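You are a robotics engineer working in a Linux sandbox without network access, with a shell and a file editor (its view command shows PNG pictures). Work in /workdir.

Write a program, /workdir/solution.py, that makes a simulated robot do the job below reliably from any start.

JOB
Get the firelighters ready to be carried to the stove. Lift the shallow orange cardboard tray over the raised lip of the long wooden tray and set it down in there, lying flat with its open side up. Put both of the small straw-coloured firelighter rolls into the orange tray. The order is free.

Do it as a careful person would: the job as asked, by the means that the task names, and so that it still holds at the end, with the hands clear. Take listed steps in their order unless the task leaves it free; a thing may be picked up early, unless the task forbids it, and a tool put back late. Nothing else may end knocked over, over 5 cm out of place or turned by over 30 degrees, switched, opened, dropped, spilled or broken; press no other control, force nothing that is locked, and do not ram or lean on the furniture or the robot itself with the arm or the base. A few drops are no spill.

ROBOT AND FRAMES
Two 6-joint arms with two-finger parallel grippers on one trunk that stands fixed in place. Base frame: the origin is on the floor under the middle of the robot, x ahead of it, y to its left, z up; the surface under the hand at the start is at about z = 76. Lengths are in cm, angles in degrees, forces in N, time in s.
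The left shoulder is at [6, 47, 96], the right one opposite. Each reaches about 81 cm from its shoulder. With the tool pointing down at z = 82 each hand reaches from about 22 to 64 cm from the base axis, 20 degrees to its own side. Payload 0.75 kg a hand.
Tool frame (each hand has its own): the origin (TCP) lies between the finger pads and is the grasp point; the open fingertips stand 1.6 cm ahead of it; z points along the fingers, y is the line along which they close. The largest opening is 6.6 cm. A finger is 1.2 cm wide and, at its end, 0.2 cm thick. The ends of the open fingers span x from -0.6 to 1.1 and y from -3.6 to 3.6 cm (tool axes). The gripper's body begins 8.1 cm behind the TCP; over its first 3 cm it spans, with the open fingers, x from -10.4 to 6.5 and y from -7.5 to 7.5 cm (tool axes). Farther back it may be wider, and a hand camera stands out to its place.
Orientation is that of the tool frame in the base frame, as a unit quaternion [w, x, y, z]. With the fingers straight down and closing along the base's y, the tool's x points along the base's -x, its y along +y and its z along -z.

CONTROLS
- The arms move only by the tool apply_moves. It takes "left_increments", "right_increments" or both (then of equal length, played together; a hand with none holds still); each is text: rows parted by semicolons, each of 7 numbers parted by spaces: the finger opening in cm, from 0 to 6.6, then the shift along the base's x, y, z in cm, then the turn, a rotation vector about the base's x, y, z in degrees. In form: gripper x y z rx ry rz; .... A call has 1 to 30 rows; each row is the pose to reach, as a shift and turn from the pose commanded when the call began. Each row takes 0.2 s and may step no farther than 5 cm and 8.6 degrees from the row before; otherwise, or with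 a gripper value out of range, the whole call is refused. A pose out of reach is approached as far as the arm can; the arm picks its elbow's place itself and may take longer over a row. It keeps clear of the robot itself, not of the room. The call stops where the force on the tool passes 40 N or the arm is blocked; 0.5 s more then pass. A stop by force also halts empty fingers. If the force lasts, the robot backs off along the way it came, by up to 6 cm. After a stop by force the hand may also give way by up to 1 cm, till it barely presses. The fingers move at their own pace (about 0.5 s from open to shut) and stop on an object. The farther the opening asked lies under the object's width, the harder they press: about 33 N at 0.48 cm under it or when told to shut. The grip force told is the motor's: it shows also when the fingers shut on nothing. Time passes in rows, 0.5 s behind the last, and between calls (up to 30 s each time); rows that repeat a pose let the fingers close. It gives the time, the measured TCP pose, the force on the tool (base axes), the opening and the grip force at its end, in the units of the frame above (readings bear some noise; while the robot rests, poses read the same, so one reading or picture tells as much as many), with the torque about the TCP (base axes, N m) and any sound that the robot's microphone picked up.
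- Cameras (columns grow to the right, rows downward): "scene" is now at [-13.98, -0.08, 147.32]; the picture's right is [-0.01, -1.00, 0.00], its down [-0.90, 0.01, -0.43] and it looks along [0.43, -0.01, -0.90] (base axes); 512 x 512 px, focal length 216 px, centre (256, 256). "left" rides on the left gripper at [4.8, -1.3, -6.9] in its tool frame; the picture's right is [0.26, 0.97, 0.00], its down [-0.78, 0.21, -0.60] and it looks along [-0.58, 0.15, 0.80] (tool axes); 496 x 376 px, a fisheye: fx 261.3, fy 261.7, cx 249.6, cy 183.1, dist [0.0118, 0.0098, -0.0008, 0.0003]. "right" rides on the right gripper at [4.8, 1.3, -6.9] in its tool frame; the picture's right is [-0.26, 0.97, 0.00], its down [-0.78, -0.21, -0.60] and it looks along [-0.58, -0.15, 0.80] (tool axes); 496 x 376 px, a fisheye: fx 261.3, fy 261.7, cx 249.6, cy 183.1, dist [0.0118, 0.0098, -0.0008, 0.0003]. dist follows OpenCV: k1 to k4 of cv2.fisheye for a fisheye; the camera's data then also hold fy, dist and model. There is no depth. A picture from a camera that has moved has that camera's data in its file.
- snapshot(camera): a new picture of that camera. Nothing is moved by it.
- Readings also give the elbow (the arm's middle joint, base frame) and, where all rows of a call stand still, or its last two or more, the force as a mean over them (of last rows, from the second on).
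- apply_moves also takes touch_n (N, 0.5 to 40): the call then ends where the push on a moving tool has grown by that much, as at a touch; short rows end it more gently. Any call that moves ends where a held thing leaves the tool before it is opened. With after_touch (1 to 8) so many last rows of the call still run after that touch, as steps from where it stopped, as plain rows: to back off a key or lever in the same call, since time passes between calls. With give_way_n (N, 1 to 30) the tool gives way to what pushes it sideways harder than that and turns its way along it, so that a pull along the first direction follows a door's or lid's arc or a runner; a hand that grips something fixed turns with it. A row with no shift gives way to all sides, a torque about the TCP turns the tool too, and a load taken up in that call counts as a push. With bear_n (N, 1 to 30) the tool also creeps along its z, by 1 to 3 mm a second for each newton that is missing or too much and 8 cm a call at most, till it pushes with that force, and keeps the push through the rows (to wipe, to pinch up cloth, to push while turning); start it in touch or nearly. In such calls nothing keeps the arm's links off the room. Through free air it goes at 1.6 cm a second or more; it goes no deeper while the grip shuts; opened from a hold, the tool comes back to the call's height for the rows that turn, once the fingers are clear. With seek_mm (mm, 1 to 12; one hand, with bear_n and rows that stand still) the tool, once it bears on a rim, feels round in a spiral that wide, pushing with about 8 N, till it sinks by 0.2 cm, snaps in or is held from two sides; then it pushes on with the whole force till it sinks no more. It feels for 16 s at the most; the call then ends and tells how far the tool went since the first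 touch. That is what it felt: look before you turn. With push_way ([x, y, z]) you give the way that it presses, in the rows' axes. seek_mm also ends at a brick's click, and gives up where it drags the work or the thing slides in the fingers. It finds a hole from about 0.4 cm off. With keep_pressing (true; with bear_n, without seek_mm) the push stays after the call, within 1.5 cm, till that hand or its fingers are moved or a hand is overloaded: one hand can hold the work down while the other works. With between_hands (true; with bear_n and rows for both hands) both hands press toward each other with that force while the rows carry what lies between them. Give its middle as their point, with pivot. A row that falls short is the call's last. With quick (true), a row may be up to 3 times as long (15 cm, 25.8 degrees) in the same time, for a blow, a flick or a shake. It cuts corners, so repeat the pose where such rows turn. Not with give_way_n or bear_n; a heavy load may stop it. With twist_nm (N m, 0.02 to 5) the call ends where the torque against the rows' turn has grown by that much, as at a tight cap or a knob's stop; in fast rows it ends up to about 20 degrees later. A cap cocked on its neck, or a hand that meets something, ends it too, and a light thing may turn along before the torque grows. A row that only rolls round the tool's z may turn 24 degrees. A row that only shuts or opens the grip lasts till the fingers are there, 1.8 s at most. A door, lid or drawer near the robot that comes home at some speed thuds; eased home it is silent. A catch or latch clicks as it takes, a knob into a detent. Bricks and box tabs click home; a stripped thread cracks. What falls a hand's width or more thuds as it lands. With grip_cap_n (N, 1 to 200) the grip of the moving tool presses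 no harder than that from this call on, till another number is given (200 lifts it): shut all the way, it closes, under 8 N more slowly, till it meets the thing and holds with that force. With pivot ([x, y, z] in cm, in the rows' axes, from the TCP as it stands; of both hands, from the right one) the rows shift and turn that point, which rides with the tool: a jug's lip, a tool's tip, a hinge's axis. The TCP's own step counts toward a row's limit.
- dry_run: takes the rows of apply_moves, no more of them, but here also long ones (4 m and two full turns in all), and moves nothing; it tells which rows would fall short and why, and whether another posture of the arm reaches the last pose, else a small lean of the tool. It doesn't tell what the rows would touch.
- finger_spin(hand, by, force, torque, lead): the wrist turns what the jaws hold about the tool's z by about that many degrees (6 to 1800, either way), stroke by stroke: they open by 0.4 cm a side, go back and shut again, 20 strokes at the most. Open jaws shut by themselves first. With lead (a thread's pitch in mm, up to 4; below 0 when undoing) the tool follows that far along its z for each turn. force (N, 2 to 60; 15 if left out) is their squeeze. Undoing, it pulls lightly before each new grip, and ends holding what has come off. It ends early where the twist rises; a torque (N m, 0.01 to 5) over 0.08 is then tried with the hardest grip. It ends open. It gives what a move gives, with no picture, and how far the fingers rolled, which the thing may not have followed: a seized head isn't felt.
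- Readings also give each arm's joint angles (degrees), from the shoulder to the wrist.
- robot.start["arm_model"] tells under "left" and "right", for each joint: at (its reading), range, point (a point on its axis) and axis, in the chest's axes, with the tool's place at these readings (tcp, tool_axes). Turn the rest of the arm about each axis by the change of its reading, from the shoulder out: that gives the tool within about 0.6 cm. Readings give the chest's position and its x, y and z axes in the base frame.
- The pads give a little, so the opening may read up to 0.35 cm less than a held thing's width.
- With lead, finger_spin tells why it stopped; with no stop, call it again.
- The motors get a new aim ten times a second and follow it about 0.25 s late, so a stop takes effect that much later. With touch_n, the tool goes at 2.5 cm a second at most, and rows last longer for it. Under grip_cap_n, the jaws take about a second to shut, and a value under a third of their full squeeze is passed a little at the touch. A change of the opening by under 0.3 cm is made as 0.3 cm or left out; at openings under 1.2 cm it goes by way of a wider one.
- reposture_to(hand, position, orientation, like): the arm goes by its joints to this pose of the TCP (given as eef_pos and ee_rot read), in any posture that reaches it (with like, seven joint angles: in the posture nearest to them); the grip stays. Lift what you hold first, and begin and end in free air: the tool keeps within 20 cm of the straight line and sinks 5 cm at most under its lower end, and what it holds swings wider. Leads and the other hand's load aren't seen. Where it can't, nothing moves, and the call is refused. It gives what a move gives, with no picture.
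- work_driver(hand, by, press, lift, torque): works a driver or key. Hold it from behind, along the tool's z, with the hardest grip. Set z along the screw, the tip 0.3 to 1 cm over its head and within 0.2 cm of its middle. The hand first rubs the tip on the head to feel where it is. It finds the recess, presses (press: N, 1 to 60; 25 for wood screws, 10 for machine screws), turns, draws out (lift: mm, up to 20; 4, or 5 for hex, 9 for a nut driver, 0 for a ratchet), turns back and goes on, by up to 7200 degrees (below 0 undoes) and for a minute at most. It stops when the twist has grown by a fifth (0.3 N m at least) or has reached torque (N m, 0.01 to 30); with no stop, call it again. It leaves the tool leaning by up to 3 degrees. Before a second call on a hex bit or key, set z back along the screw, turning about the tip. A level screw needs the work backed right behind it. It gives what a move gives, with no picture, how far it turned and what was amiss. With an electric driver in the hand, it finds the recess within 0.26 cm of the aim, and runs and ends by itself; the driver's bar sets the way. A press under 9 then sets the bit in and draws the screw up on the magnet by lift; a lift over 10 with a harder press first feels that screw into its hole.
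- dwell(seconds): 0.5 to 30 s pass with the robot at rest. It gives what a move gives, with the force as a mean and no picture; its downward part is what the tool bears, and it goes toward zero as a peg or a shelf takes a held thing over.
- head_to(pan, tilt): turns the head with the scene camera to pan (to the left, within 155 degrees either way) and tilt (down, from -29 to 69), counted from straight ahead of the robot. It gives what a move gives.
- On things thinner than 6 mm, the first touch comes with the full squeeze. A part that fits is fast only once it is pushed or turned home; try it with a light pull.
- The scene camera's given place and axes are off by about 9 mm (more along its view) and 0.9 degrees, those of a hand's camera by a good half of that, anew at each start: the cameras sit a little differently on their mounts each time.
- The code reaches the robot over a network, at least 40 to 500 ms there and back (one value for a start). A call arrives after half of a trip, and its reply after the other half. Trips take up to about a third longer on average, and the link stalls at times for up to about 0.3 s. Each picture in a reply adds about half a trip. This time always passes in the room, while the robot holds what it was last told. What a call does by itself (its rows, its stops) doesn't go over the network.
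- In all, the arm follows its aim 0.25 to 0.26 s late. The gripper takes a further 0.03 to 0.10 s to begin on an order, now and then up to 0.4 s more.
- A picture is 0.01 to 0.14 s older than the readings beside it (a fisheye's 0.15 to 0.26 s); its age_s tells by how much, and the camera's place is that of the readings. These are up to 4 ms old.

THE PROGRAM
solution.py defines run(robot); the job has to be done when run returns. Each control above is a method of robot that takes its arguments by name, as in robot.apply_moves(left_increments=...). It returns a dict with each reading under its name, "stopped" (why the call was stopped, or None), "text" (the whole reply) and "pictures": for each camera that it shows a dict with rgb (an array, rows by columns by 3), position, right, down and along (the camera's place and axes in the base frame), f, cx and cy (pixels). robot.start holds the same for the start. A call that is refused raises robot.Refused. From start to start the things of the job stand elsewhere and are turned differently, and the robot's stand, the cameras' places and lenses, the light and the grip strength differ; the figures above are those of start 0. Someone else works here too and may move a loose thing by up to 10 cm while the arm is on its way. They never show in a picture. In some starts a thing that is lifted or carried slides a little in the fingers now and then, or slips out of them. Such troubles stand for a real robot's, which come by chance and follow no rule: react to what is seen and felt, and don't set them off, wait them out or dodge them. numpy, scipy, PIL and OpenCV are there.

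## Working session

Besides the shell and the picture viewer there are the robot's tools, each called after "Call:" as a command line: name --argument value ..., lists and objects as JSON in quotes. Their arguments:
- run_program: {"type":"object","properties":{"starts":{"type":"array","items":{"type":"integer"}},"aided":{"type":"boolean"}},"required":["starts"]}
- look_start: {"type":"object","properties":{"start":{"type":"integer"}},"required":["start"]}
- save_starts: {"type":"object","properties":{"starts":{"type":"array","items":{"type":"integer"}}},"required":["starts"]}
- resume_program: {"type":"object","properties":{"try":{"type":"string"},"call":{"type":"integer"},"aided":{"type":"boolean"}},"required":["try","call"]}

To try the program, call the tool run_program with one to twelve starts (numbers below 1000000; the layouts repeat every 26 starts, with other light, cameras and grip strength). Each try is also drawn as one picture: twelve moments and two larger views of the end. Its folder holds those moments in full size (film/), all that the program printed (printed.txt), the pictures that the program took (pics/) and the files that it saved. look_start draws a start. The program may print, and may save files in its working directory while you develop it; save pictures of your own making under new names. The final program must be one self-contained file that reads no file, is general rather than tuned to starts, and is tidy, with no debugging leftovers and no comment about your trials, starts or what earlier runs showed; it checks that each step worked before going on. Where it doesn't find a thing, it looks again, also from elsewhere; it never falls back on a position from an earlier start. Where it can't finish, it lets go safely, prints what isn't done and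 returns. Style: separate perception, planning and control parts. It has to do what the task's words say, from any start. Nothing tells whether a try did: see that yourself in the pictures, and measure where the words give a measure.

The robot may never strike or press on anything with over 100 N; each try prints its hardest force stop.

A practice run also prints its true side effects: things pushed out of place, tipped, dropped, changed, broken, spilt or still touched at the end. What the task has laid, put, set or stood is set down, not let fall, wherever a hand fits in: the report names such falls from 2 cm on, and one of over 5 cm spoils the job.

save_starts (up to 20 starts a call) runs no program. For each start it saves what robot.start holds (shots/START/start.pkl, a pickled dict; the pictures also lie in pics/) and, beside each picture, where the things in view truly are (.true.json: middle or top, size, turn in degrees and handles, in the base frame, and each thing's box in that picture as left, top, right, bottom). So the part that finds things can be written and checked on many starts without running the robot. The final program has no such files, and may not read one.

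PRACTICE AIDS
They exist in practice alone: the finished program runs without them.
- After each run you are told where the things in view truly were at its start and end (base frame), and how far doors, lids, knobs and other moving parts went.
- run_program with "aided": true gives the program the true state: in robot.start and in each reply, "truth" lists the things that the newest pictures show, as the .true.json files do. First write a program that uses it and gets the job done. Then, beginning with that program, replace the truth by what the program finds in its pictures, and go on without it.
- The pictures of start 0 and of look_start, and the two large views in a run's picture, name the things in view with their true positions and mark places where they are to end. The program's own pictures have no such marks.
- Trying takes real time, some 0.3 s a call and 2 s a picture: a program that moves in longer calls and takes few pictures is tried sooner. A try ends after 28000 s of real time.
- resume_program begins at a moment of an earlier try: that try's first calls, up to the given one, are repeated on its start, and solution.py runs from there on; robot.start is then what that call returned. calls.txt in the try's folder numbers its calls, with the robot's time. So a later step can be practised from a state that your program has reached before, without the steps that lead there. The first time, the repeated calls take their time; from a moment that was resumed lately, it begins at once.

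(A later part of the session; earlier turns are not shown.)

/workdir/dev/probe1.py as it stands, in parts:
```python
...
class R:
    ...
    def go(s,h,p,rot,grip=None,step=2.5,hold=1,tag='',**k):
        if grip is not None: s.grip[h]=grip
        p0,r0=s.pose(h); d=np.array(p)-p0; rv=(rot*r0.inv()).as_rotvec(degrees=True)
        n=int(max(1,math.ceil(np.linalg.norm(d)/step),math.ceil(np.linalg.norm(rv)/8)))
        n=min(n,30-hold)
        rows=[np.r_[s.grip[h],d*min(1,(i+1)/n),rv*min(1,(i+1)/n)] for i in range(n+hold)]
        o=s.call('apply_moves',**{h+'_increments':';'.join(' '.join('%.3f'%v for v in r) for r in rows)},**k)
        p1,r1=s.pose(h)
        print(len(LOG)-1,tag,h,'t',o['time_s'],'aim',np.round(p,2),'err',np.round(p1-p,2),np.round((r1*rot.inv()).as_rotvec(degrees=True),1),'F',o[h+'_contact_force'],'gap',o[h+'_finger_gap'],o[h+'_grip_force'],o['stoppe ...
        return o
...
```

```bash
cd /workdir; ls runs/003_start0 runs/003_start0/*/ | head -80 | tr '\n' ' '; cut -c1-260 runs/003_start0/printed.txt | grep -v -E "^(left|right|chest|head|time)" | head -90
```

```text
runs/003_start0: calls.txt film film.png log.pkl pics printed.txt solution.py  runs/003_start0/film/: 00_0s.png 01_6s.png 02_12s.png 03_21s.png 04_32s.png 05_35s.png 06_49s.png 07_57s.png 08_70s.png 09_85s.png 10_95s.png 11_95s.png  runs/003_start0/pics/: 000_left.json 000_left.png 000_right.json 000_right.png 000_scene.json 000_scene.png 004_scene.json 004_scene.png 006_right.json 006_right.png 008_right.json 008_right.png 011_right.json 011_right.png 013_right.json 013_right.png 015_right.json 015_right.png 017_right.json 017_right.png 018_scene.json 018_scene.png 020_right.json 020_right.png 030_right.json 030_right.png 033_right.json 033_right.png 035_right.json 035_right.png 036_scene.json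 036_scene.png 039_right.json 039_right.png 040_scene.json 040_scene.png 042_right.json 042_right.png 045_right.json 045_right.png 049_left.json 049_left.png 052_left.json 052_left.png 054_left.json 054_left.png 056_left.json 056_left.png 060_left.json 060_left.png 064_left.json 064_left.png 066_left.json 066_left.png 069_left.json 069_left.png <class 'list'> [{'name': 'firelighter carton', 'centre': [37.9, -13.1, 77.0], 'size': [14.0, 9.0, 2.0], 'yaw': 138.0, 'tilt': 0, 'foot_top_z': [76.0, 78.0]}, {'name': 'kindling tray', 'centre': [43.9, 15.3, 78.5], 'size': [30.0, 15.0, 5.0], 'yaw': 73.0, 'tilt'
1 park left t 3.2 aim [ 25  42 102] err [ 0.17 -0.25  0.41] [-0.5  0.   0. ] F [11.1, -4.0, 2.0] gap 6.61 0.0 None []
2 park right t 6.3 aim [ 25 -42 102] err [ 0.32 -0.02  0.5 ] [ 0.5 -0.1  0. ] F [10.1, 3.4, 3.2] gap 6.61 0.1 None []
taken dict_keys(['stopped', 'text', 'taken', 'truth', 'pictures'])
4 hover right t 9.8 aim [ 43.03 -17.72  96.  ] err [-0.54 -0.05 -0.3 ] [ 0.4  0.4 -0.5] F [-13.0, -11.2, -4.3] gap 6.61 0.1 None []
6 hover right t 11.2 aim [ 43.03 -17.72  90.  ] err [0.05 0.18 0.52] [ 0.3 -0.1  0.4] F [1.4, 2.1, 6.0] gap 6.61 0.0 None []
8 hover right t 12.4 aim [ 43.03 -17.72  86.  ] err [-0.06 -0.11 -0.08] [-0.  -0.3  0.2] F [3.1, 0.6, 6.4] gap 6.61 0.1 None []
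10 hover right t 13.7 aim [ 43.03 -17.72  83.  ] err [ 0.09  0.01 -0.06] [-0.3  0.1  0.1] F [1.4, 1.3, 5.2] gap 6.61 0.0 None []
12 hover right t 14.7 aim [ 43.03 -17.72  81.  ] err [-0.06 -0.07 -0.04] [-0.2  0.1  0.1] F [1.3, 1.4, 5.4] gap 6.61 0.0 None []
14 hover right t 16.1 aim [ 43.03 -17.72  81.  ] err [-0.08 -0.09 -0.17] [-0.1 -0.  -0.2] F [2.1, 2.3, 3.5] gap 3.5 0.0 None []
17 touch right t 17.4 rel [ 0.   0.  -4.5] pos [42.75, -17.97, 80.66] [-0.006, -0.404, 0.915, -0.003] F [-6.9, -4.0, -1.2] gap 3.5 0.0 stopped in row 3 (right hand): the force on the tool changed by as much as was asked; the commanded pose now lies on the row'
stopped in row 3 (right hand): the force on the tool changed by as much as was asked; the commanded pose now lies on the row's line, as far along as the tool got
19 push right t 18.4 rel [ 0.   0.  -0.3] pos [42.76, -17.93, 80.65] [-0.005, -0.405, 0.914, -0.001] F [-3.8, -1.9, 2.8] gap 3.5 0.1 None
20 push right t 19.4 rel [ 0.   0.  -0.3] pos [42.88, -17.85, 80.57] [-0.002, -0.405, 0.914, -0.001] F [2.9, 3.9, 3.0] gap 3.5 0.1 None
21 push right t 20.4 rel [ 0.   0.  -0.3] pos [42.96, -17.89, 80.55] [-0.001, -0.405, 0.914, 0.0] F [-3.7, -2.2, 4.0] gap 3.5 0.0 None
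22 back right t 21.3 rel [0.  0.  0.3] pos [42.89, -17.95, 80.53] [-0.004, -0.405, 0.914, -0.001] F [-9.7, -6.7, 0.8] gap 3.5 0.0 None
23 back right t 22.3 rel [0.  0.  0.3] pos [42.87, -17.98, 80.54] [-0.004, -0.405, 0.914, -0.001] F [-4.2, -2.3, -1.1] gap 3.5 0.0 None
24 back right t 23.2 rel [0.  0.  0.3] pos [42.82, -18.03, 80.54] [-0.007, -0.405, 0.914, -0.002] F [-4.4, -3.2, -1.5] gap 3.5 0.1 None
25 back right t 24.2 rel [0.  0.  0.3] pos [42.76, -18.11, 80.63] [-0.009, -0.405, 0.914, -0.002] F [-5.8, -4.9, -2.8] gap 3.5 0.1 None
26 back right t 25.1 rel [0.  0.  0.3] pos [42.72, -18.12, 80.7] [-0.012, -0.405, 0.914, -0.003] F [-3.3, -2.1, -3.2] gap 3.5 0.1 None
28 close right t 29.2 rel [0. 0. 0.] pos [42.79, -18.08, 80.89] [-0.013, -0.405, 0.914, -0.002] F [-4.1, -3.7, -3.5] gap 0.0 0.2 None
30 lift right t 31.6 rel [0. 0. 8.] pos [42.81, -18.13, 88.02] [-0.02, -0.404, 0.914, -0.003] F [1.2, -0.7, -7.9] gap 0.0 0.1 None
[{'name': 'firelighter carton', 'centre': [28.7, -16.2, 77.0], 'size': [14.0, 9.0, 2.0], 'yaw': 137.0, 'tilt': 0, 'foot_top_z': [76.0, 78.0]}]
33 carry right t 33.9 aim [41.88  8.7  86.5 ] err [ 0.61 -9.14  1.88] [-1.7 -1.  22.2] F [-8.1, -11.6, 1.0] gap 0.0 0.0 None []
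34 carry right t 34.7 aim [41.88  8.7  86.5 ] err [ 0.64 -8.98  2.11] [-1.4 -1.4 22. ] F [-1.8, -3.8, 2.7] gap 0.0 0.0 None []
[{'name': 'firelighter carton', 'centre': [28.7, -16.2, 77.0], 'size': [14.0, 9.0, 2.0], 'yaw': 137.0, 'tilt': 0, 'foot_top_z': [76.0, 78.0]}]
37 set right t 36.1 rel [ 0.  0. -9.] pos [42.41, -0.41, 87.68] [0.009, -0.044, 0.999, -0.015] F [-4.1, -4.3, -2.6] gap 0.0 0.1 stopped in row 3 (right hand): the force on the tool changed by as much as was asked; the commanded pose now lies on the row's line,
[{'name': 'firelighter carton', 'centre': [28.7, -16.2, 77.0], 'size': [14.0, 9.0, 2.0], 'yaw': 137.0, 'tilt': 0, 'foot_top_z': [76.0, 78.0]}]
39 open right t 37.7 rel [0. 0. 0.] pos [42.4, -0.38, 88.3] [0.01, -0.043, 0.999, -0.014] F [-5.0, -6.6, -0.8] gap 2.52 0.0 None
40 up right t 38.5 rel [ 0.  0. 10.] pos [42.4, -0.38, 88.4] [0.011, -0.043, 0.999, -0.013] F [-2.5, -4.4, -0.9] gap 2.52 0.1 None
[{'name': 'firelighter carton', 'centre': [28.7, -16.2, 77.0], 'size': [14.0, 9.0, 2.0], 'yaw': 137.0, 'tilt': 0, 'foot_top_z': [76.0, 78.0]}]
42 park right t 42.6 aim [ 25 -35  98] err [0.28 0.42 0.94] [ 0.5 -0.1 -0.3] F [8.3, 7.3, 1.9] gap 2.52 0.0 None []
43 hover left t 47.2 aim [25.7 -3.2 92. ] err [ 0.25  0.17 -0.29] [0.4 0.8 0.3] F [-7.9, 21.9, -4.3] gap 6.61 0.0 None []
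45 hover left t 48.6 aim [25.7 -3.2 86. ] err [-0.4  -0.13  0.31] [-0.3 -0.  -0.4] F [0.9, -2.2, 6.2] gap 6.61 0.1 None []
47 hover left t 49.8 aim [25.7 -3.2 83. ] err [-0.12 -0.21  0.02] [-0.4 -0.2 -0.2] F [0.8, -2.2, 6.8] gap 6.61 0.1 None []
49 down left t 51.7 aim [25.7 -3.2 78.3] err [ 0.17  0.34 -0.15] [0.4 0.1 0. ] F [0.1, 0.0, 5.6] gap 6.61 0.0 None []
51 close left t 57.3 rel [0. 0. 0.] pos [25.82, -2.74, 77.91] [-0.005, 0.839, 0.545, 0.002] F [-7.4, 17.1, 3.3] gap 2.32 8.4 None
52 lift left t 59.7 rel [0. 0. 8.] pos [25.69, -2.31, 83.34] [-0.029, 0.838, 0.545, 0.006] F [-0.7, -0.7, -7.9] gap 2.32 8.4 None
[{'name': 'firelighter', 'centre': [25.5, -2.7, 82.7], 'size': [6.0, 2.4, 2.5], 'yaw': -114.0, 'tilt': 2, 'foot_top_z': [81.4, 84.1]}, {'name': 'firelighter', 'centre': [27.4, 7.5, 77.3], 'size': [6.0, 2.4, 2.5], 'yaw': 9.0, 'tilt': 0, 'foot_top_z': [76.0, 78.
54 carry left t 61.7 aim [ 29.58 -13.33  86.  ] err [-1.55  5.04  1.  ] [  1.7  -1.3 -48.7] F [-2.8, 8.2, 2.6] gap 2.32 9.1 None []
55 carry left t 62.7 aim [ 29.58 -13.33  86.  ] err [-1.64  5.14 -0.2 ] [  2.2  -0.7 -44.9] F [-2.0, 7.3, -1.5] gap 2.32 8.3 None []
57 set left t 64.2 rel [ 0.  0. -9.] pos [27.97, -8.29, 85.35] [0.004, 0.514, 0.857, 0.019] F [-3.1, 7.0, -1.8] gap 2.32 8.3 stopped in row 5 (left hand): the force on the tool changed by as much as was asked; the commanded pose now lies on the row's line, as 
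[{'name': 'firelighter', 'centre': [27.2, -8.7, 84.7], 'size': [6.0, 2.4, 2.5], 'yaw': -61.0, 'tilt': 3, 'foot_top_z': [83.3, 86.1]}, {'name': 'firelighter', 'centre': [27.4, 7.5, 77.3], 'size': [6.0, 2.4, 2.5], 'yaw': 9.0, 'tilt': 0, 'foot_top_z': [76.0, 78.5
59 open left t 66.6 rel [0. 0. 0.] pos [27.92, -8.19, 84.71] [0.001, 0.514, 0.857, 0.021] F [-2.1, 4.6, -3.9] gap 3.81 0.1 None
60 up left t 67.4 rel [ 0.  0. 12.] pos [27.89, -8.1, 85.99] [0.002, 0.513, 0.858, 0.02] F [-0.9, 4.1, -2.4] gap 3.81 0.2 None
[{'name': 'firelighter', 'centre': [32.7, -5.8, 77.2], 'size': [6.0, 2.4, 2.5], 'yaw': -54.0, 'tilt': 90, 'foot_top_z': [76.0, 78.4]}, {'name': 'firelighter', 'centre': [27.4, 7.5, 77.3], 'size': [6.0, 2.4, 2.5], 'yaw': 9.0, 'tilt': 0, 'foot_top_z': [76.0, 78.
62 hover left t 70.0 aim [27.4  7.5 92. ] err [-0.08 -0.1   0.19] [ 2.4 -1.  -0.4] F [9.0, -17.7, -0.6] gap 6.61 0.1 None []
64 hover left t 71.5 aim [27.4  7.5 86. ] err [ 0.04 -0.25  1.59] [-1.9 -1.2  0.6] F [0.1, -2.1, 6.1] gap 6.61 0.2 None []
66 hover left t 72.7 aim [27.4  7.5 83. ] err [ 0.08  0.16 -0.06] [-0.1  0.1 -0.1] F [-0.4, -0.9, 5.5] gap 6.61 0.1 None []
68 down left t 74.5 aim [27.4  7.5 78.3] err [0.12 0.11 0.24] [-0.1  0.1 -0.1] F [1.0, -2.0, 4.7] gap 6.61 0.1 None []
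70 close left t 79.8 rel [0. 0. 0.] pos [27.48, 7.72, 78.18] [-0.001, -0.078, 0.997, 0.002] F [-1.2, 0.9, 4.0] gap 2.32 8.8 None
71 lift left t 82.1 rel [0. 0. 8.] pos [27.03, 8.27, 84.34] [-0.009, -0.078, 0.997, 0.019] F [0.4, 0.8, -10.1] gap 2.32 9.1 None
[{'name': 'firelighter', 'centre': [32.7, -5.8, 77.2], 'size': [6.0, 2.4, 2.5], 'yaw': -54.0, 'tilt': 90, 'foot_top_z': [76.0, 78.4]}, {'name': 'firelighter', 'centre': [27.1, 7.5, 83.4], 'size': [6.0, 2.4, 2.5], 'yaw': 9.0, 'tilt': 0, 'foot_top_z': [82.2, 84.
73 carry left t 84.2 aim [ 27.82 -19.07  86.  ] err [ 0.07 10.38  0.89] [-1.   0.2 11. ] F [-5.6, 16.3, 0.5] gap 2.32 9.2 None []
74 carry left t 85.0 aim [ 27.82 -19.07  86.  ] err [ 0.04 10.3   0.88] [-1.2  0.1 10.9] F [-4.6, 13.3, 1.5] gap 2.32 9.4 None []
76 set left t 86.1 rel [ 0.  0. -9.] pos [27.85, -8.79, 87.38] [0.002, 0.056, 0.998, -0.011] F [-2.9, 7.5, 3.0] gap 2.32 9.2 stopped in row 2 (left hand): the force on the tool changed by as much as was asked; the commanded pose now lies on the row's line, as 
[{'name': 'firelighter', 'centre': [32.7, -5.8, 77.2], 'size': [6.0, 2.4, 2.5], 'yaw': -54.0, 'tilt': 90, 'foot_top_z': [76.0, 78.4]}, {'name': 'firelighter', 'centre': [27.8, -9.9, 86.5], 'size': [6.0, 2.4, 2.5], 'yaw': -5.0, 'tilt': 3, 'foot_top_z': [85.1, 8
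78 open left t 88.8 rel [0. 0. 0.] pos [27.9, -8.85, 87.89] [0.003, 0.056, 0.998, -0.015] F [-0.7, 2.7, 0.3] gap 3.81 0.0 None
79 up left t 89.5 rel [ 0.  0. 12.] pos [27.9, -8.86, 87.9] [0.003, 0.056, 0.998, -0.015] F [-1.5, 2.0, 1.1] gap 3.81 0.0 None
[{'name': 'firelighter', 'centre': [32.7, -5.8, 77.2], 'size': [6.0, 2.4, 2.5], 'yaw': -54.0, 'tilt': 90, 'foot_top_z': [76.0, 78.4]}, {'name': 'firelighter', 'centre': [27.9, -10.0, 79.3], 'size': [6.0, 2.4, 2.5], 'yaw': 10.0, 'tilt': 0, 'foot_top_z': [78.0, 
81 park left t 94.8 aim [ 25  42 102] err [ 0.16 -0.34  1.11] [-1.1  0.3 -0.2] F [10.5, -4.8, 3.4] gap 3.81 0.2 None []
```

View /workdir/runs/003_start0/film.png

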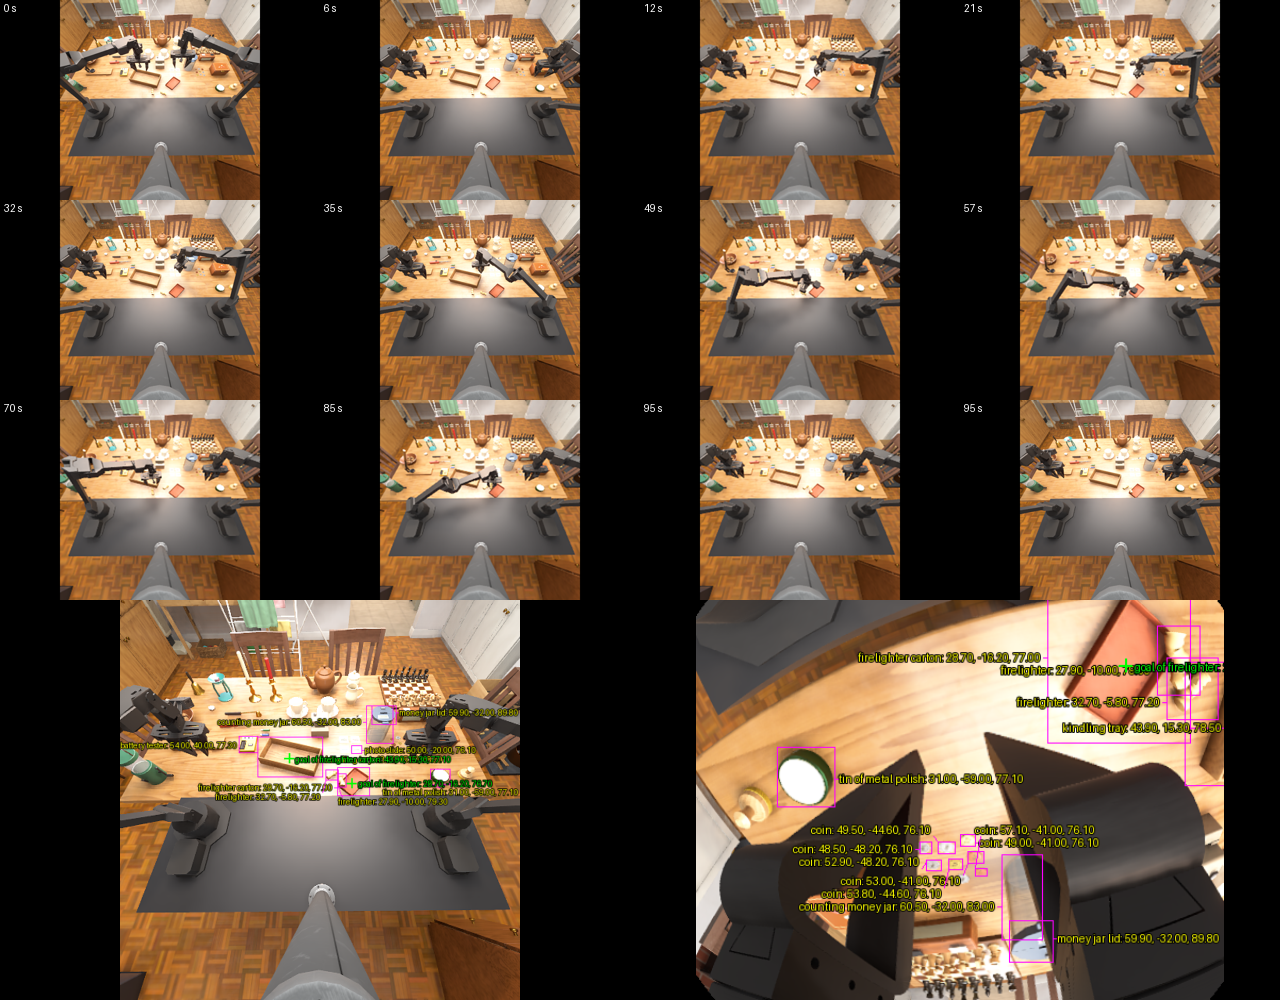

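```bash
cd /workdir; cat > dev/show.py <<'E'
import pickle,sys,cv2,numpy as np
def sheet(ims,cols,out,scale=1):
    h=max(i.shape[0] for i in ims); w=max(i.shape[1] for i in ims)
    ims=[np.pad(i,((0,h-i.shape[0]),(0,w-i.shape[1]),(0,0))) for i in ims]
    while len(ims)%cols: ims.append(np.zeros_like(ims[0]))
    o=np.vstack([np.hstack(ims[i:i+cols]) for i in range(0,len(ims),cols)])
    if scale!=1: o=cv2.resize(o,None,fx=scale,fy=scale,interpolation=cv2.INTER_AREA if scale<1 else cv2.INTER_CUBIC)
    cv2.imwrite(out,o)
def lab(rgb,t):
    im=np.ascontiguousarray(rgb[...,::-1]); cv2.putText(im,str(t),(30,20),0,.6,(0,0,0),3); cv2.putText(im,str(t),(30,20),0,.6,(0,255,0),1); return im
E
python3 - <<'E'
import pickle,sys; sys.path.insert(0,'dev')
from show import *
L=pickle.load(open('runs/003_start0/log.pkl','rb'))
ims=[]
for i,(n,k,o) in enumerate(L[:33]):
    c=[t['centre'] for t in o.get('truth',[]) if t['name']=='firelighter carton']
    if o['pictures']: print(i,n,list(o['pictures']),c)
for i in [5,7,9,11,13,15,31,44,46,48,50,53]:
    o=L[i][2]; ims.append(lab(list(o['pictures'].values())[0]['rgb'],i))
sheet(ims,3,'v/a.png')
print(L[33][2]['text']); print(L[17][2]['text'][:300])
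E
```

```text
0 start ['scene', 'right', 'left'] [[37.9, -13.1, 77.0]]
3 snapshot ['scene'] [[37.9, -13.1, 77.0]]
5 snapshot ['right'] [[37.9, -13.1, 77.0]]
7 snapshot ['right'] [[37.9, -13.1, 77.0]]
9 snapshot ['right'] [[37.9, -13.1, 77.0]]
11 snapshot ['right'] [[31.6, -15.2, 77.0]]
13 snapshot ['right'] [[28.7, -16.2, 77.0]]
15 snapshot ['right'] [[28.7, -16.2, 77.0]]
16 snapshot ['scene'] [[28.7, -16.2, 77.0]]
18 snapshot ['right'] [[28.7, -16.2, 77.0]]
27 snapshot ['right'] [[28.7, -16.2, 77.0]]
29 snapshot ['right'] [[28.7, -16.2, 77.0]]
31 snapshot ['right'] [[28.7, -16.2, 77.0]]
32 snapshot ['scene'] [[28.7, -16.2, 77.0]]
time_s: 33.9
left_eef_pos: [25.01, 41.8, 102.35]
left_ee_rot: [-0.003, -0.001, 1.0, -0.003]
left_contact_force: [-0.2, 0.2, 0.8]
left_ft_torque: [-0.06, 0.06, 0.02]
left_finger_gap: 6.61
left_grip_force: 0.0
left_joint angles: [14.8, -30.6, 0.0, 125.4, 0.4, 85.4, 14.8]
left_elbow: [-3.81, 49.62, 124.9]
right_eef_pos: [42.49, -0.44, 88.38]
right_ee_rot: [0.011, -0.045, 0.999, -0.013]
right_contact_force: [-8.1, -11.6, 1.0]
right_ft_torque: [0.27, -0.03, 0.08]
right_finger_gap: 0.0
right_grip_force: 0.0
right_joint angles: [52.6, 64.7, 0.0, 15.9, -1.9, 99.8, 47.0]
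right_elbow: [24.0, -23.39, 103.39]
right hand out of reach, approached as far as the arm can: row 8 (row 8: the arm is stretched; short by 1.9 cm and 4.0 degrees)
right joints allow a turn about the tool's z of: [120.0, -220.0]
chest position: [-0.0, -0.01, 95.99]
chest axes: [[1.0, 0.0, 0.0], [0.0, 1.0, 0.0], [0.0, 0.0, 1.0]]
head pan, tilt: [-0.7, 64.3]
time_s: 17.4
left_eef_pos: [25.01, 41.81, 102.38]
left_ee_rot: [-0.002, -0.001, 1.0, -0.003]
left_contact_force: [-0.1, 0.0, 1.9]
left_ft_torque: [-0.11, 0.03, -0.03]
left_finger_gap: 6.61
left_grip_force: 0.0
left_joint angles: [14.8, -30.6, 0.0, 125.4, 0.5, 85.4, 14.8]
left_elbow: [-3.81, 49.62, 1
```

View /workdir/v/a.png

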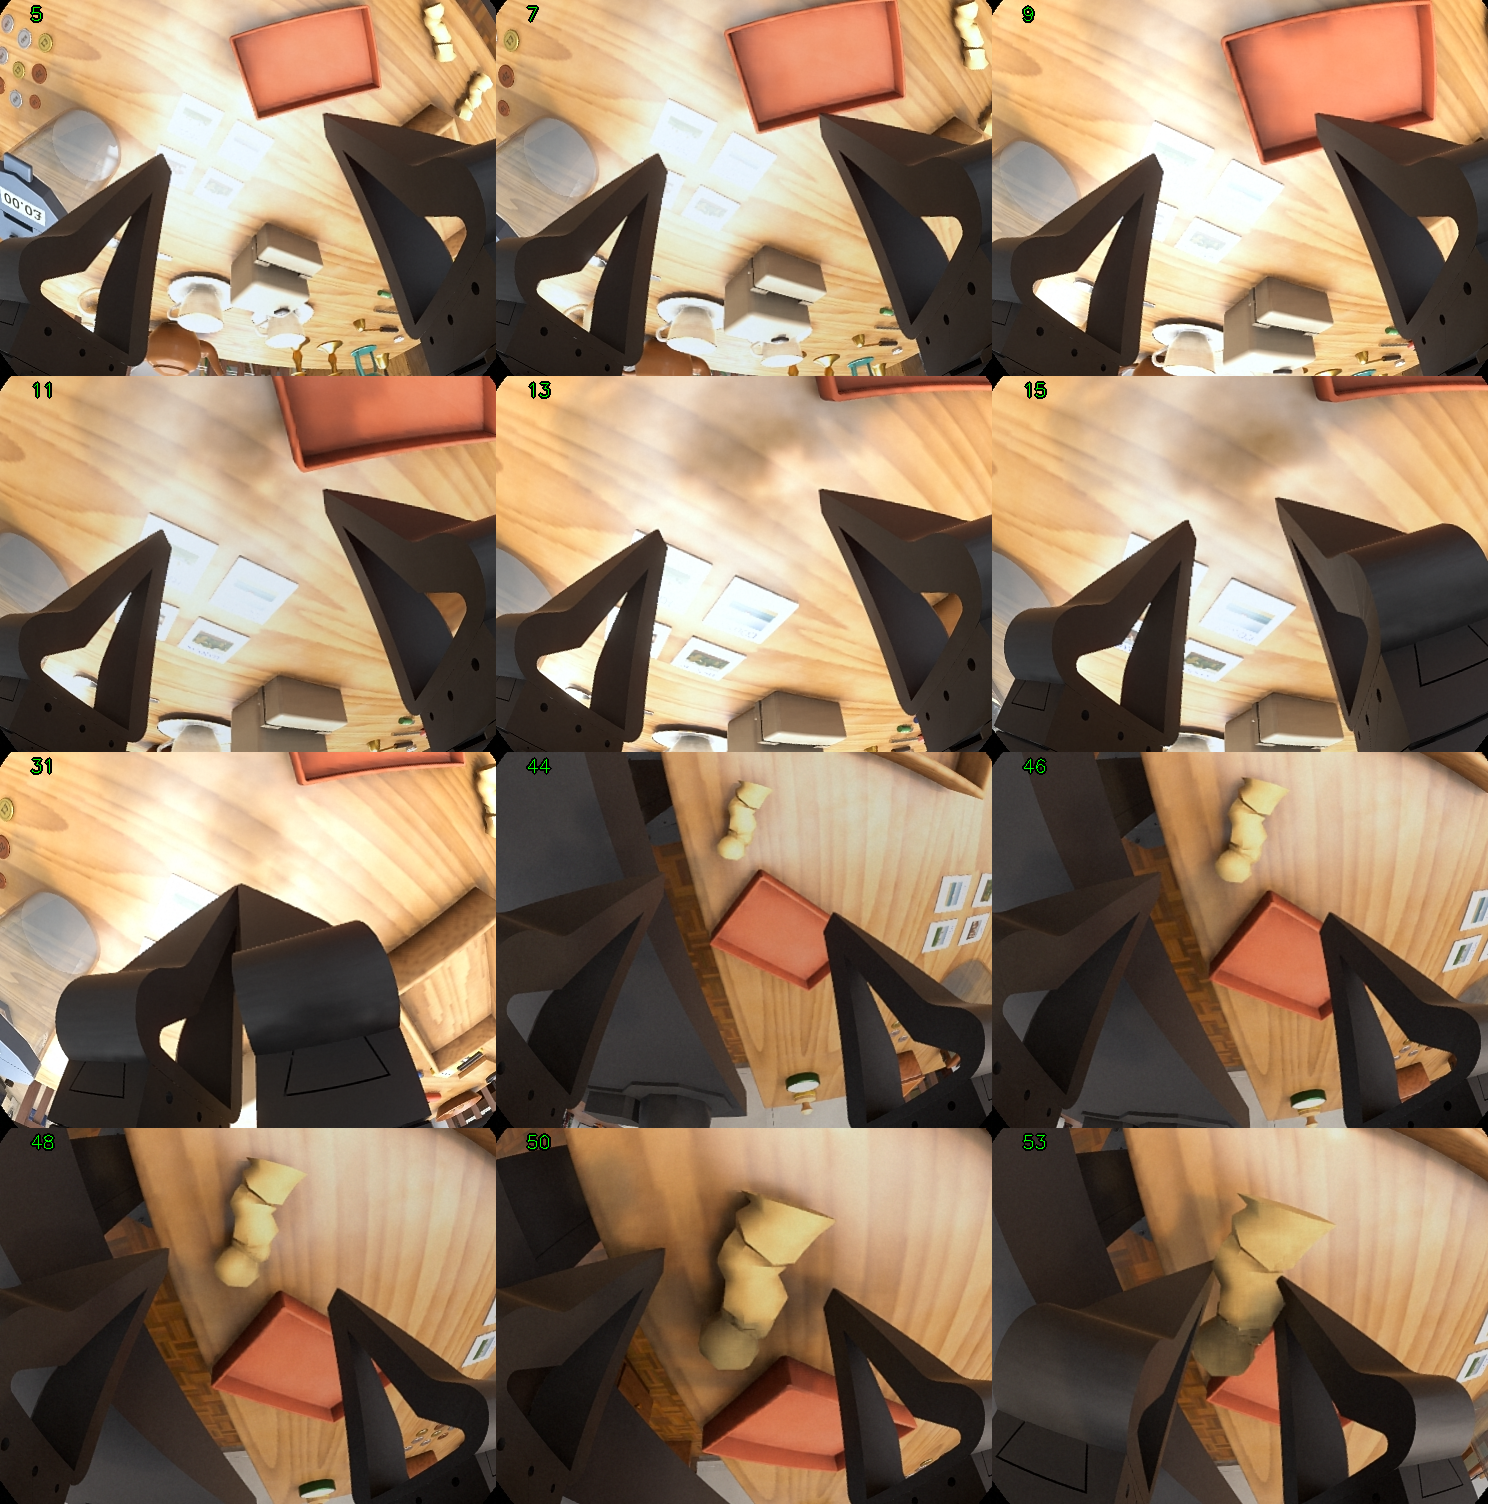

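```bash
cd /workdir; cat > dev/geo.py <<'E'
import numpy as np, cv2
from scipy.spatial.transform import Rotation as Rot
def camR(p):
    R=np.array([p['right'],p['down'],p['along']],float); u,_,v=np.linalg.svd(R); return u@v
def proj_c(p,Q):
    if p.get('model')=='fisheye':
        r=np.hypot(Q[...,0],Q[...,1])+1e-9; th=np.arctan2(r,Q[...,2]); k=p['dist']; t2=th*th
        d=th*(1+t2*(k[0]+t2*(k[1]+t2*(k[2]+t2*k[3]))))/r
        return np.stack([p['f']*d*Q[...,0]+p['cx'],p['fy']*d*Q[...,1]+p['cy']],-1)
    return np.stack([p['f']*Q[...,0]/Q[...,2]+p['cx'],p['f']*Q[...,1]/Q[...,2]+p['cy']],-1)
def proj(p,P): return proj_c(p,(np.asarray(P,float)-p['position'])@camR(p).T)
def boxedges(c,size,yaw,wall=0,floor=0):
    a=np.radians(yaw); R=np.array([[np.cos(a),-np.sin(a),0],[np.sin(a),np.cos(a),0],[0,0,1]])
    E=[]; 
    def ring(hx,hy,z): 
        q=[(hx,hy,z),(-hx,hy,z),(-hx,-hy,z),(hx,-hy,z)]
        return [(q[i],q[(i+1)%4]) for i in range(4)]
    hx,hy,hz=np.array(size)/2
    E+=ring(hx,hy,hz)+ring(hx,hy,-hz)
    if wall: E+=ring(hx-wall,hy-wall,hz)+ring(hx-wall,hy-wall,-hz+floor)
    return [np.linspace(a,b,20)@R.T+c for a,b in E]
def draw(im,p,edges,col,s=1):
    for e in edges:
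        cv2.polylines(im,[np.round(((proj(p,e)+.5)*s-.5)*16).astype(np.int32)],False,col,1,cv2.LINE_AA,4)
E
python3 - <<'E'
import pickle,sys; sys.path.insert(0,'dev')
from show import *; from geo import *
L=pickle.load(open('runs/003_start0/log.pkl','rb'))
ims=[]
for i in [5,9,35,44,50,63,65,67,75]:
    o=L[i][2]; p=list(o['pictures'].values())[0]; im=lab(p['rgb'],i)
    for t in o['truth']:
        if 'size' in t and ('fire' in t['name'] or 'kind' in t['name'] or 'photo' in t['name']): draw(im,p,boxedges(t['centre'],t['size'],t['yaw']),(255,0,0))
    ims.append(im)
sheet(ims,3,'v/a.png')
ims=[]
for i in [16,32,36]:
    o=L[i][2]
    if o['pictures'] and 'scene' in o['pictures']: ims.append(o['pictures']['scene']['rgb'][60:260,200:460,::-1])
for f in ['06_49s','07_57s','08_70s','09_85s']:
    im=cv2.imread(f'runs/003_start0/film/{f}.png'); print(im.shape); ims.append(im[80:280,90:350])
sheet(ims,3,'v/b.png',2)
E
```

```text
(400, 640, 3)
(400, 640, 3)
(400, 640, 3)
(400, 640, 3)
```

View /workdir/v/a.png

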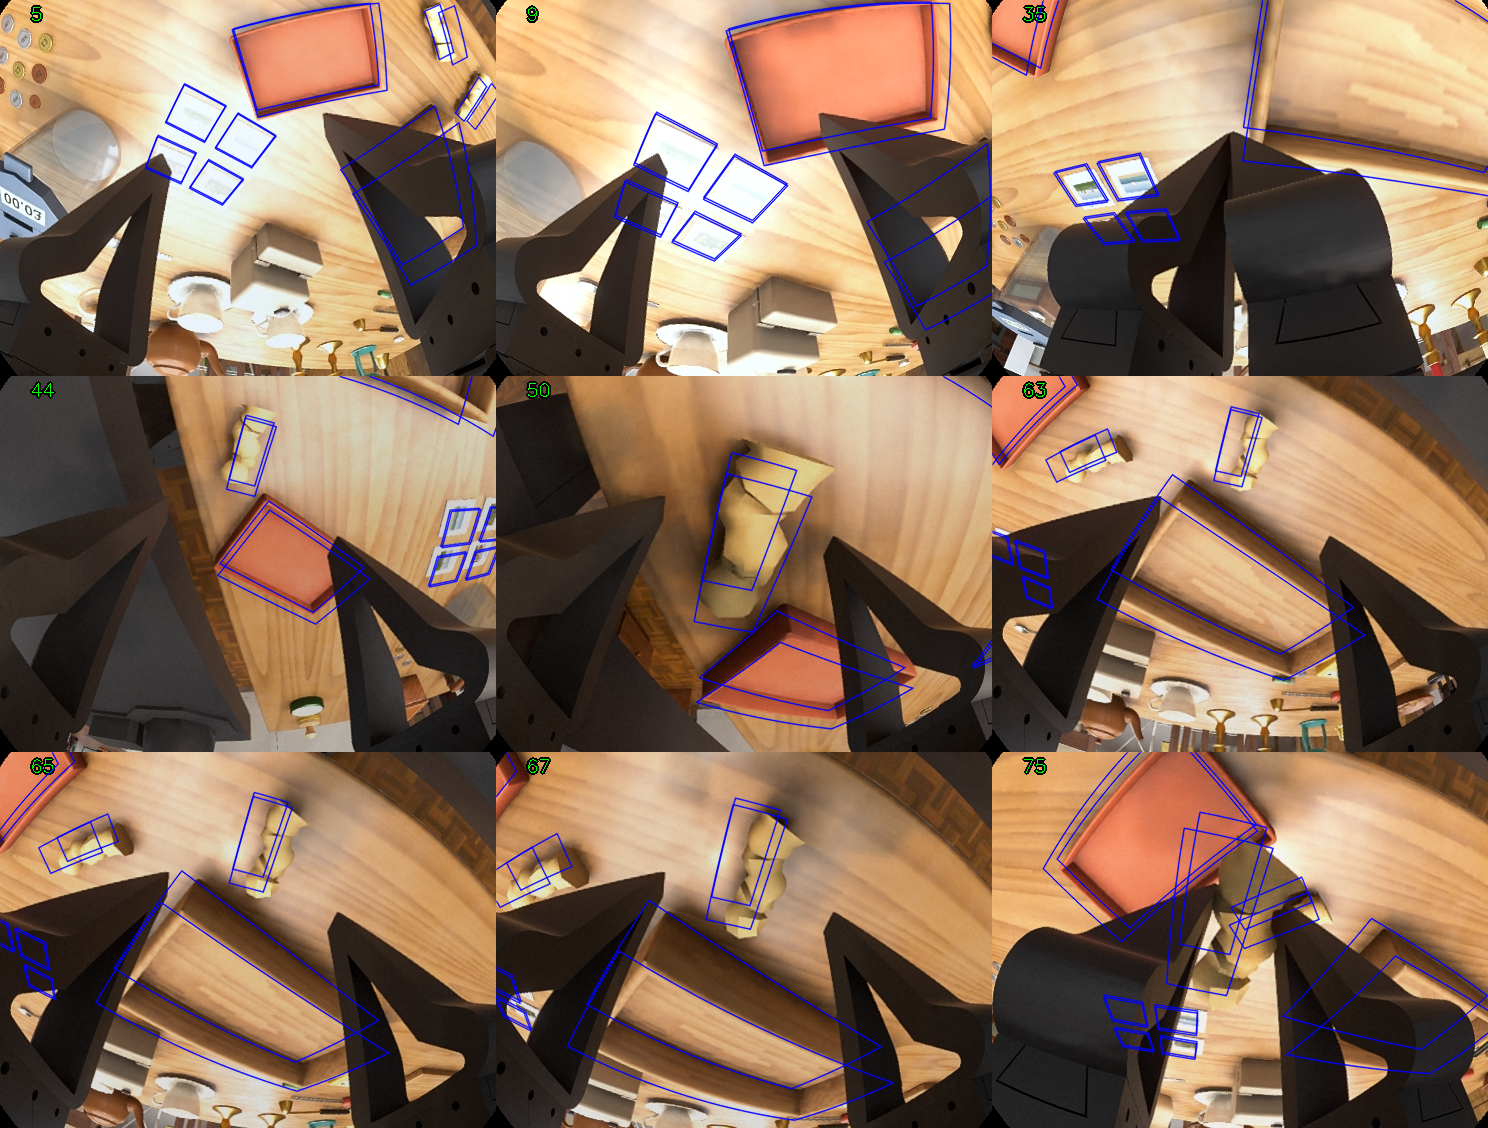

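View /workdir/v/b.png

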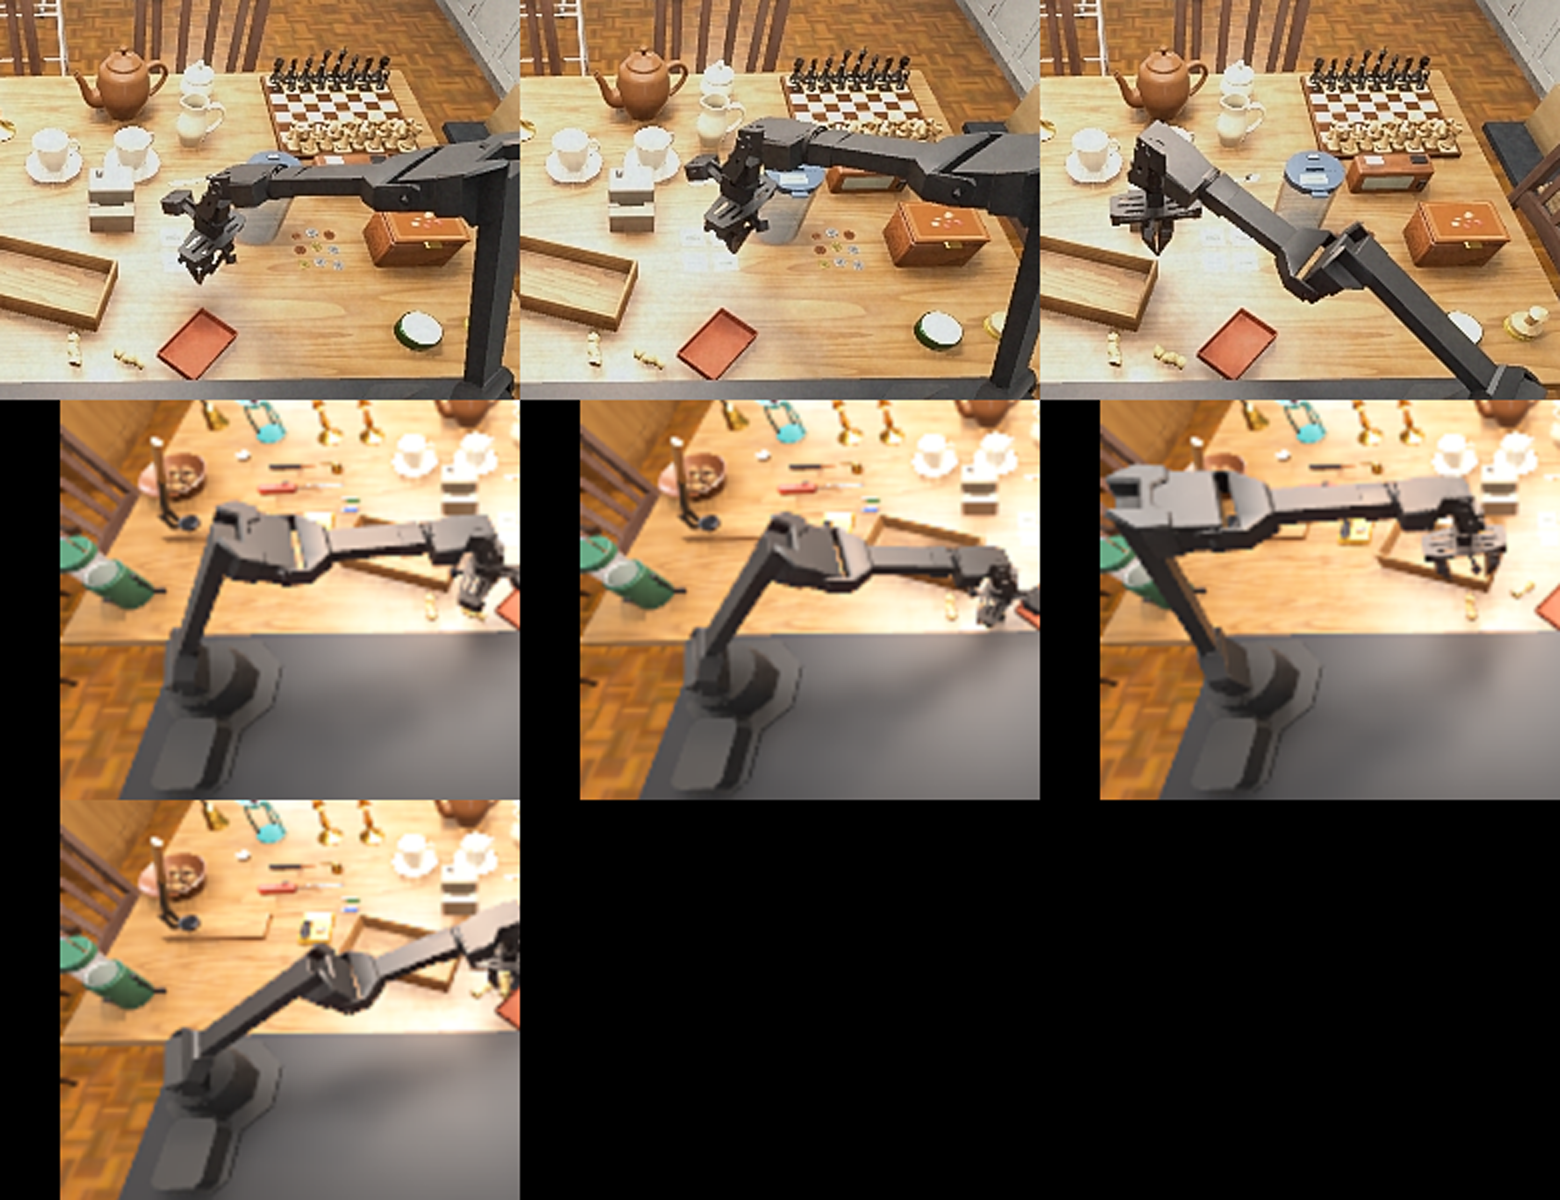

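```bash
cd /workdir; python3 - <<'E'
import pickle,sys; sys.path.insert(0,'dev')
from show import *; from geo import *
L=pickle.load(open('runs/003_start0/log.pkl','rb'))
ims=[]
for i in [13,15,31,44]:
    o=L[i][2]; p=list(o['pictures'].values())[0]
    im=(255*(p['rgb'][...,::-1]/255.)**0.55).astype(np.uint8)
    im=cv2.resize(im,None,fx=1.6,fy=1.6,interpolation=cv2.INTER_CUBIC)
    for x in range(0,496,50): cv2.line(im,(int(x*1.6),0),(int(x*1.6),8),(255,0,0)); cv2.putText(im,str(x),(int(x*1.6),20),0,.4,(255,0,0))
    for y in range(0,376,50): cv2.line(im,(0,int(y*1.6)),(8,int(y*1.6)),(255,0,0)); cv2.putText(im,str(y),(10,int(y*1.6)+4),0,.4,(255,0,0))
    ims.append(im)
sheet(ims,2,'v/a.png')
# commanded versus measured
for h in ['right','left']:
    cmd=np.array(L[0][2][h+'_eef_pos'])
    for i,(n,k,o) in enumerate(L):
        if n=='apply_moves' and h+'_increments' in k:
            r=np.array(k[h+'_increments'].split(';')[-1].split(),float); cmd=cmd+r[1:4]
            if o['stopped'] or 'out of reach' in o['text']: break
            print(h,i,r[1:4],np.round(o[h+'_eef_pos']-cmd,2))
E
```

```text
right 2 [ -7.46 -27.95  -2.38] [ 0.3  -0.    0.52]
right 4 [17.708 24.303 -6.5  ] [-0.24 -0.05  0.22]
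right 6 [ 0.538  0.053 -5.7  ] [-0.19  0.12  0.74]
right 8 [-0.052 -0.177 -4.52 ] [-0.24  0.01  0.66]
right 10 [ 0.058  0.113 -2.92 ] [-0.15  0.02  0.6 ]
right 12 [-0.092 -0.007 -1.94 ] [-0.21 -0.06  0.56]
right 14 [0.058 0.073 0.04 ] [-0.29 -0.15  0.39]
left 1 [-7.32 27.42  0.18] [ 0.17 -0.25  0.41]
left 43 [  0.69 -45.01 -10.35] [ 0.26 -0.02  0.06]
left 45 [-0.25 -0.17 -5.71] [-0.14 -0.15  0.37]
left 47 [ 0.4   0.13 -3.31] [-0.26 -0.36  0.39]
left 49 [ 0.12  0.21 -4.72] [-0.09 -0.02  0.24]
left 51 [0. 0. 0.] [-0.14  0.1  -0.  ]
left 52 [0. 0. 8.] [-0.27  0.53 -2.57]
```

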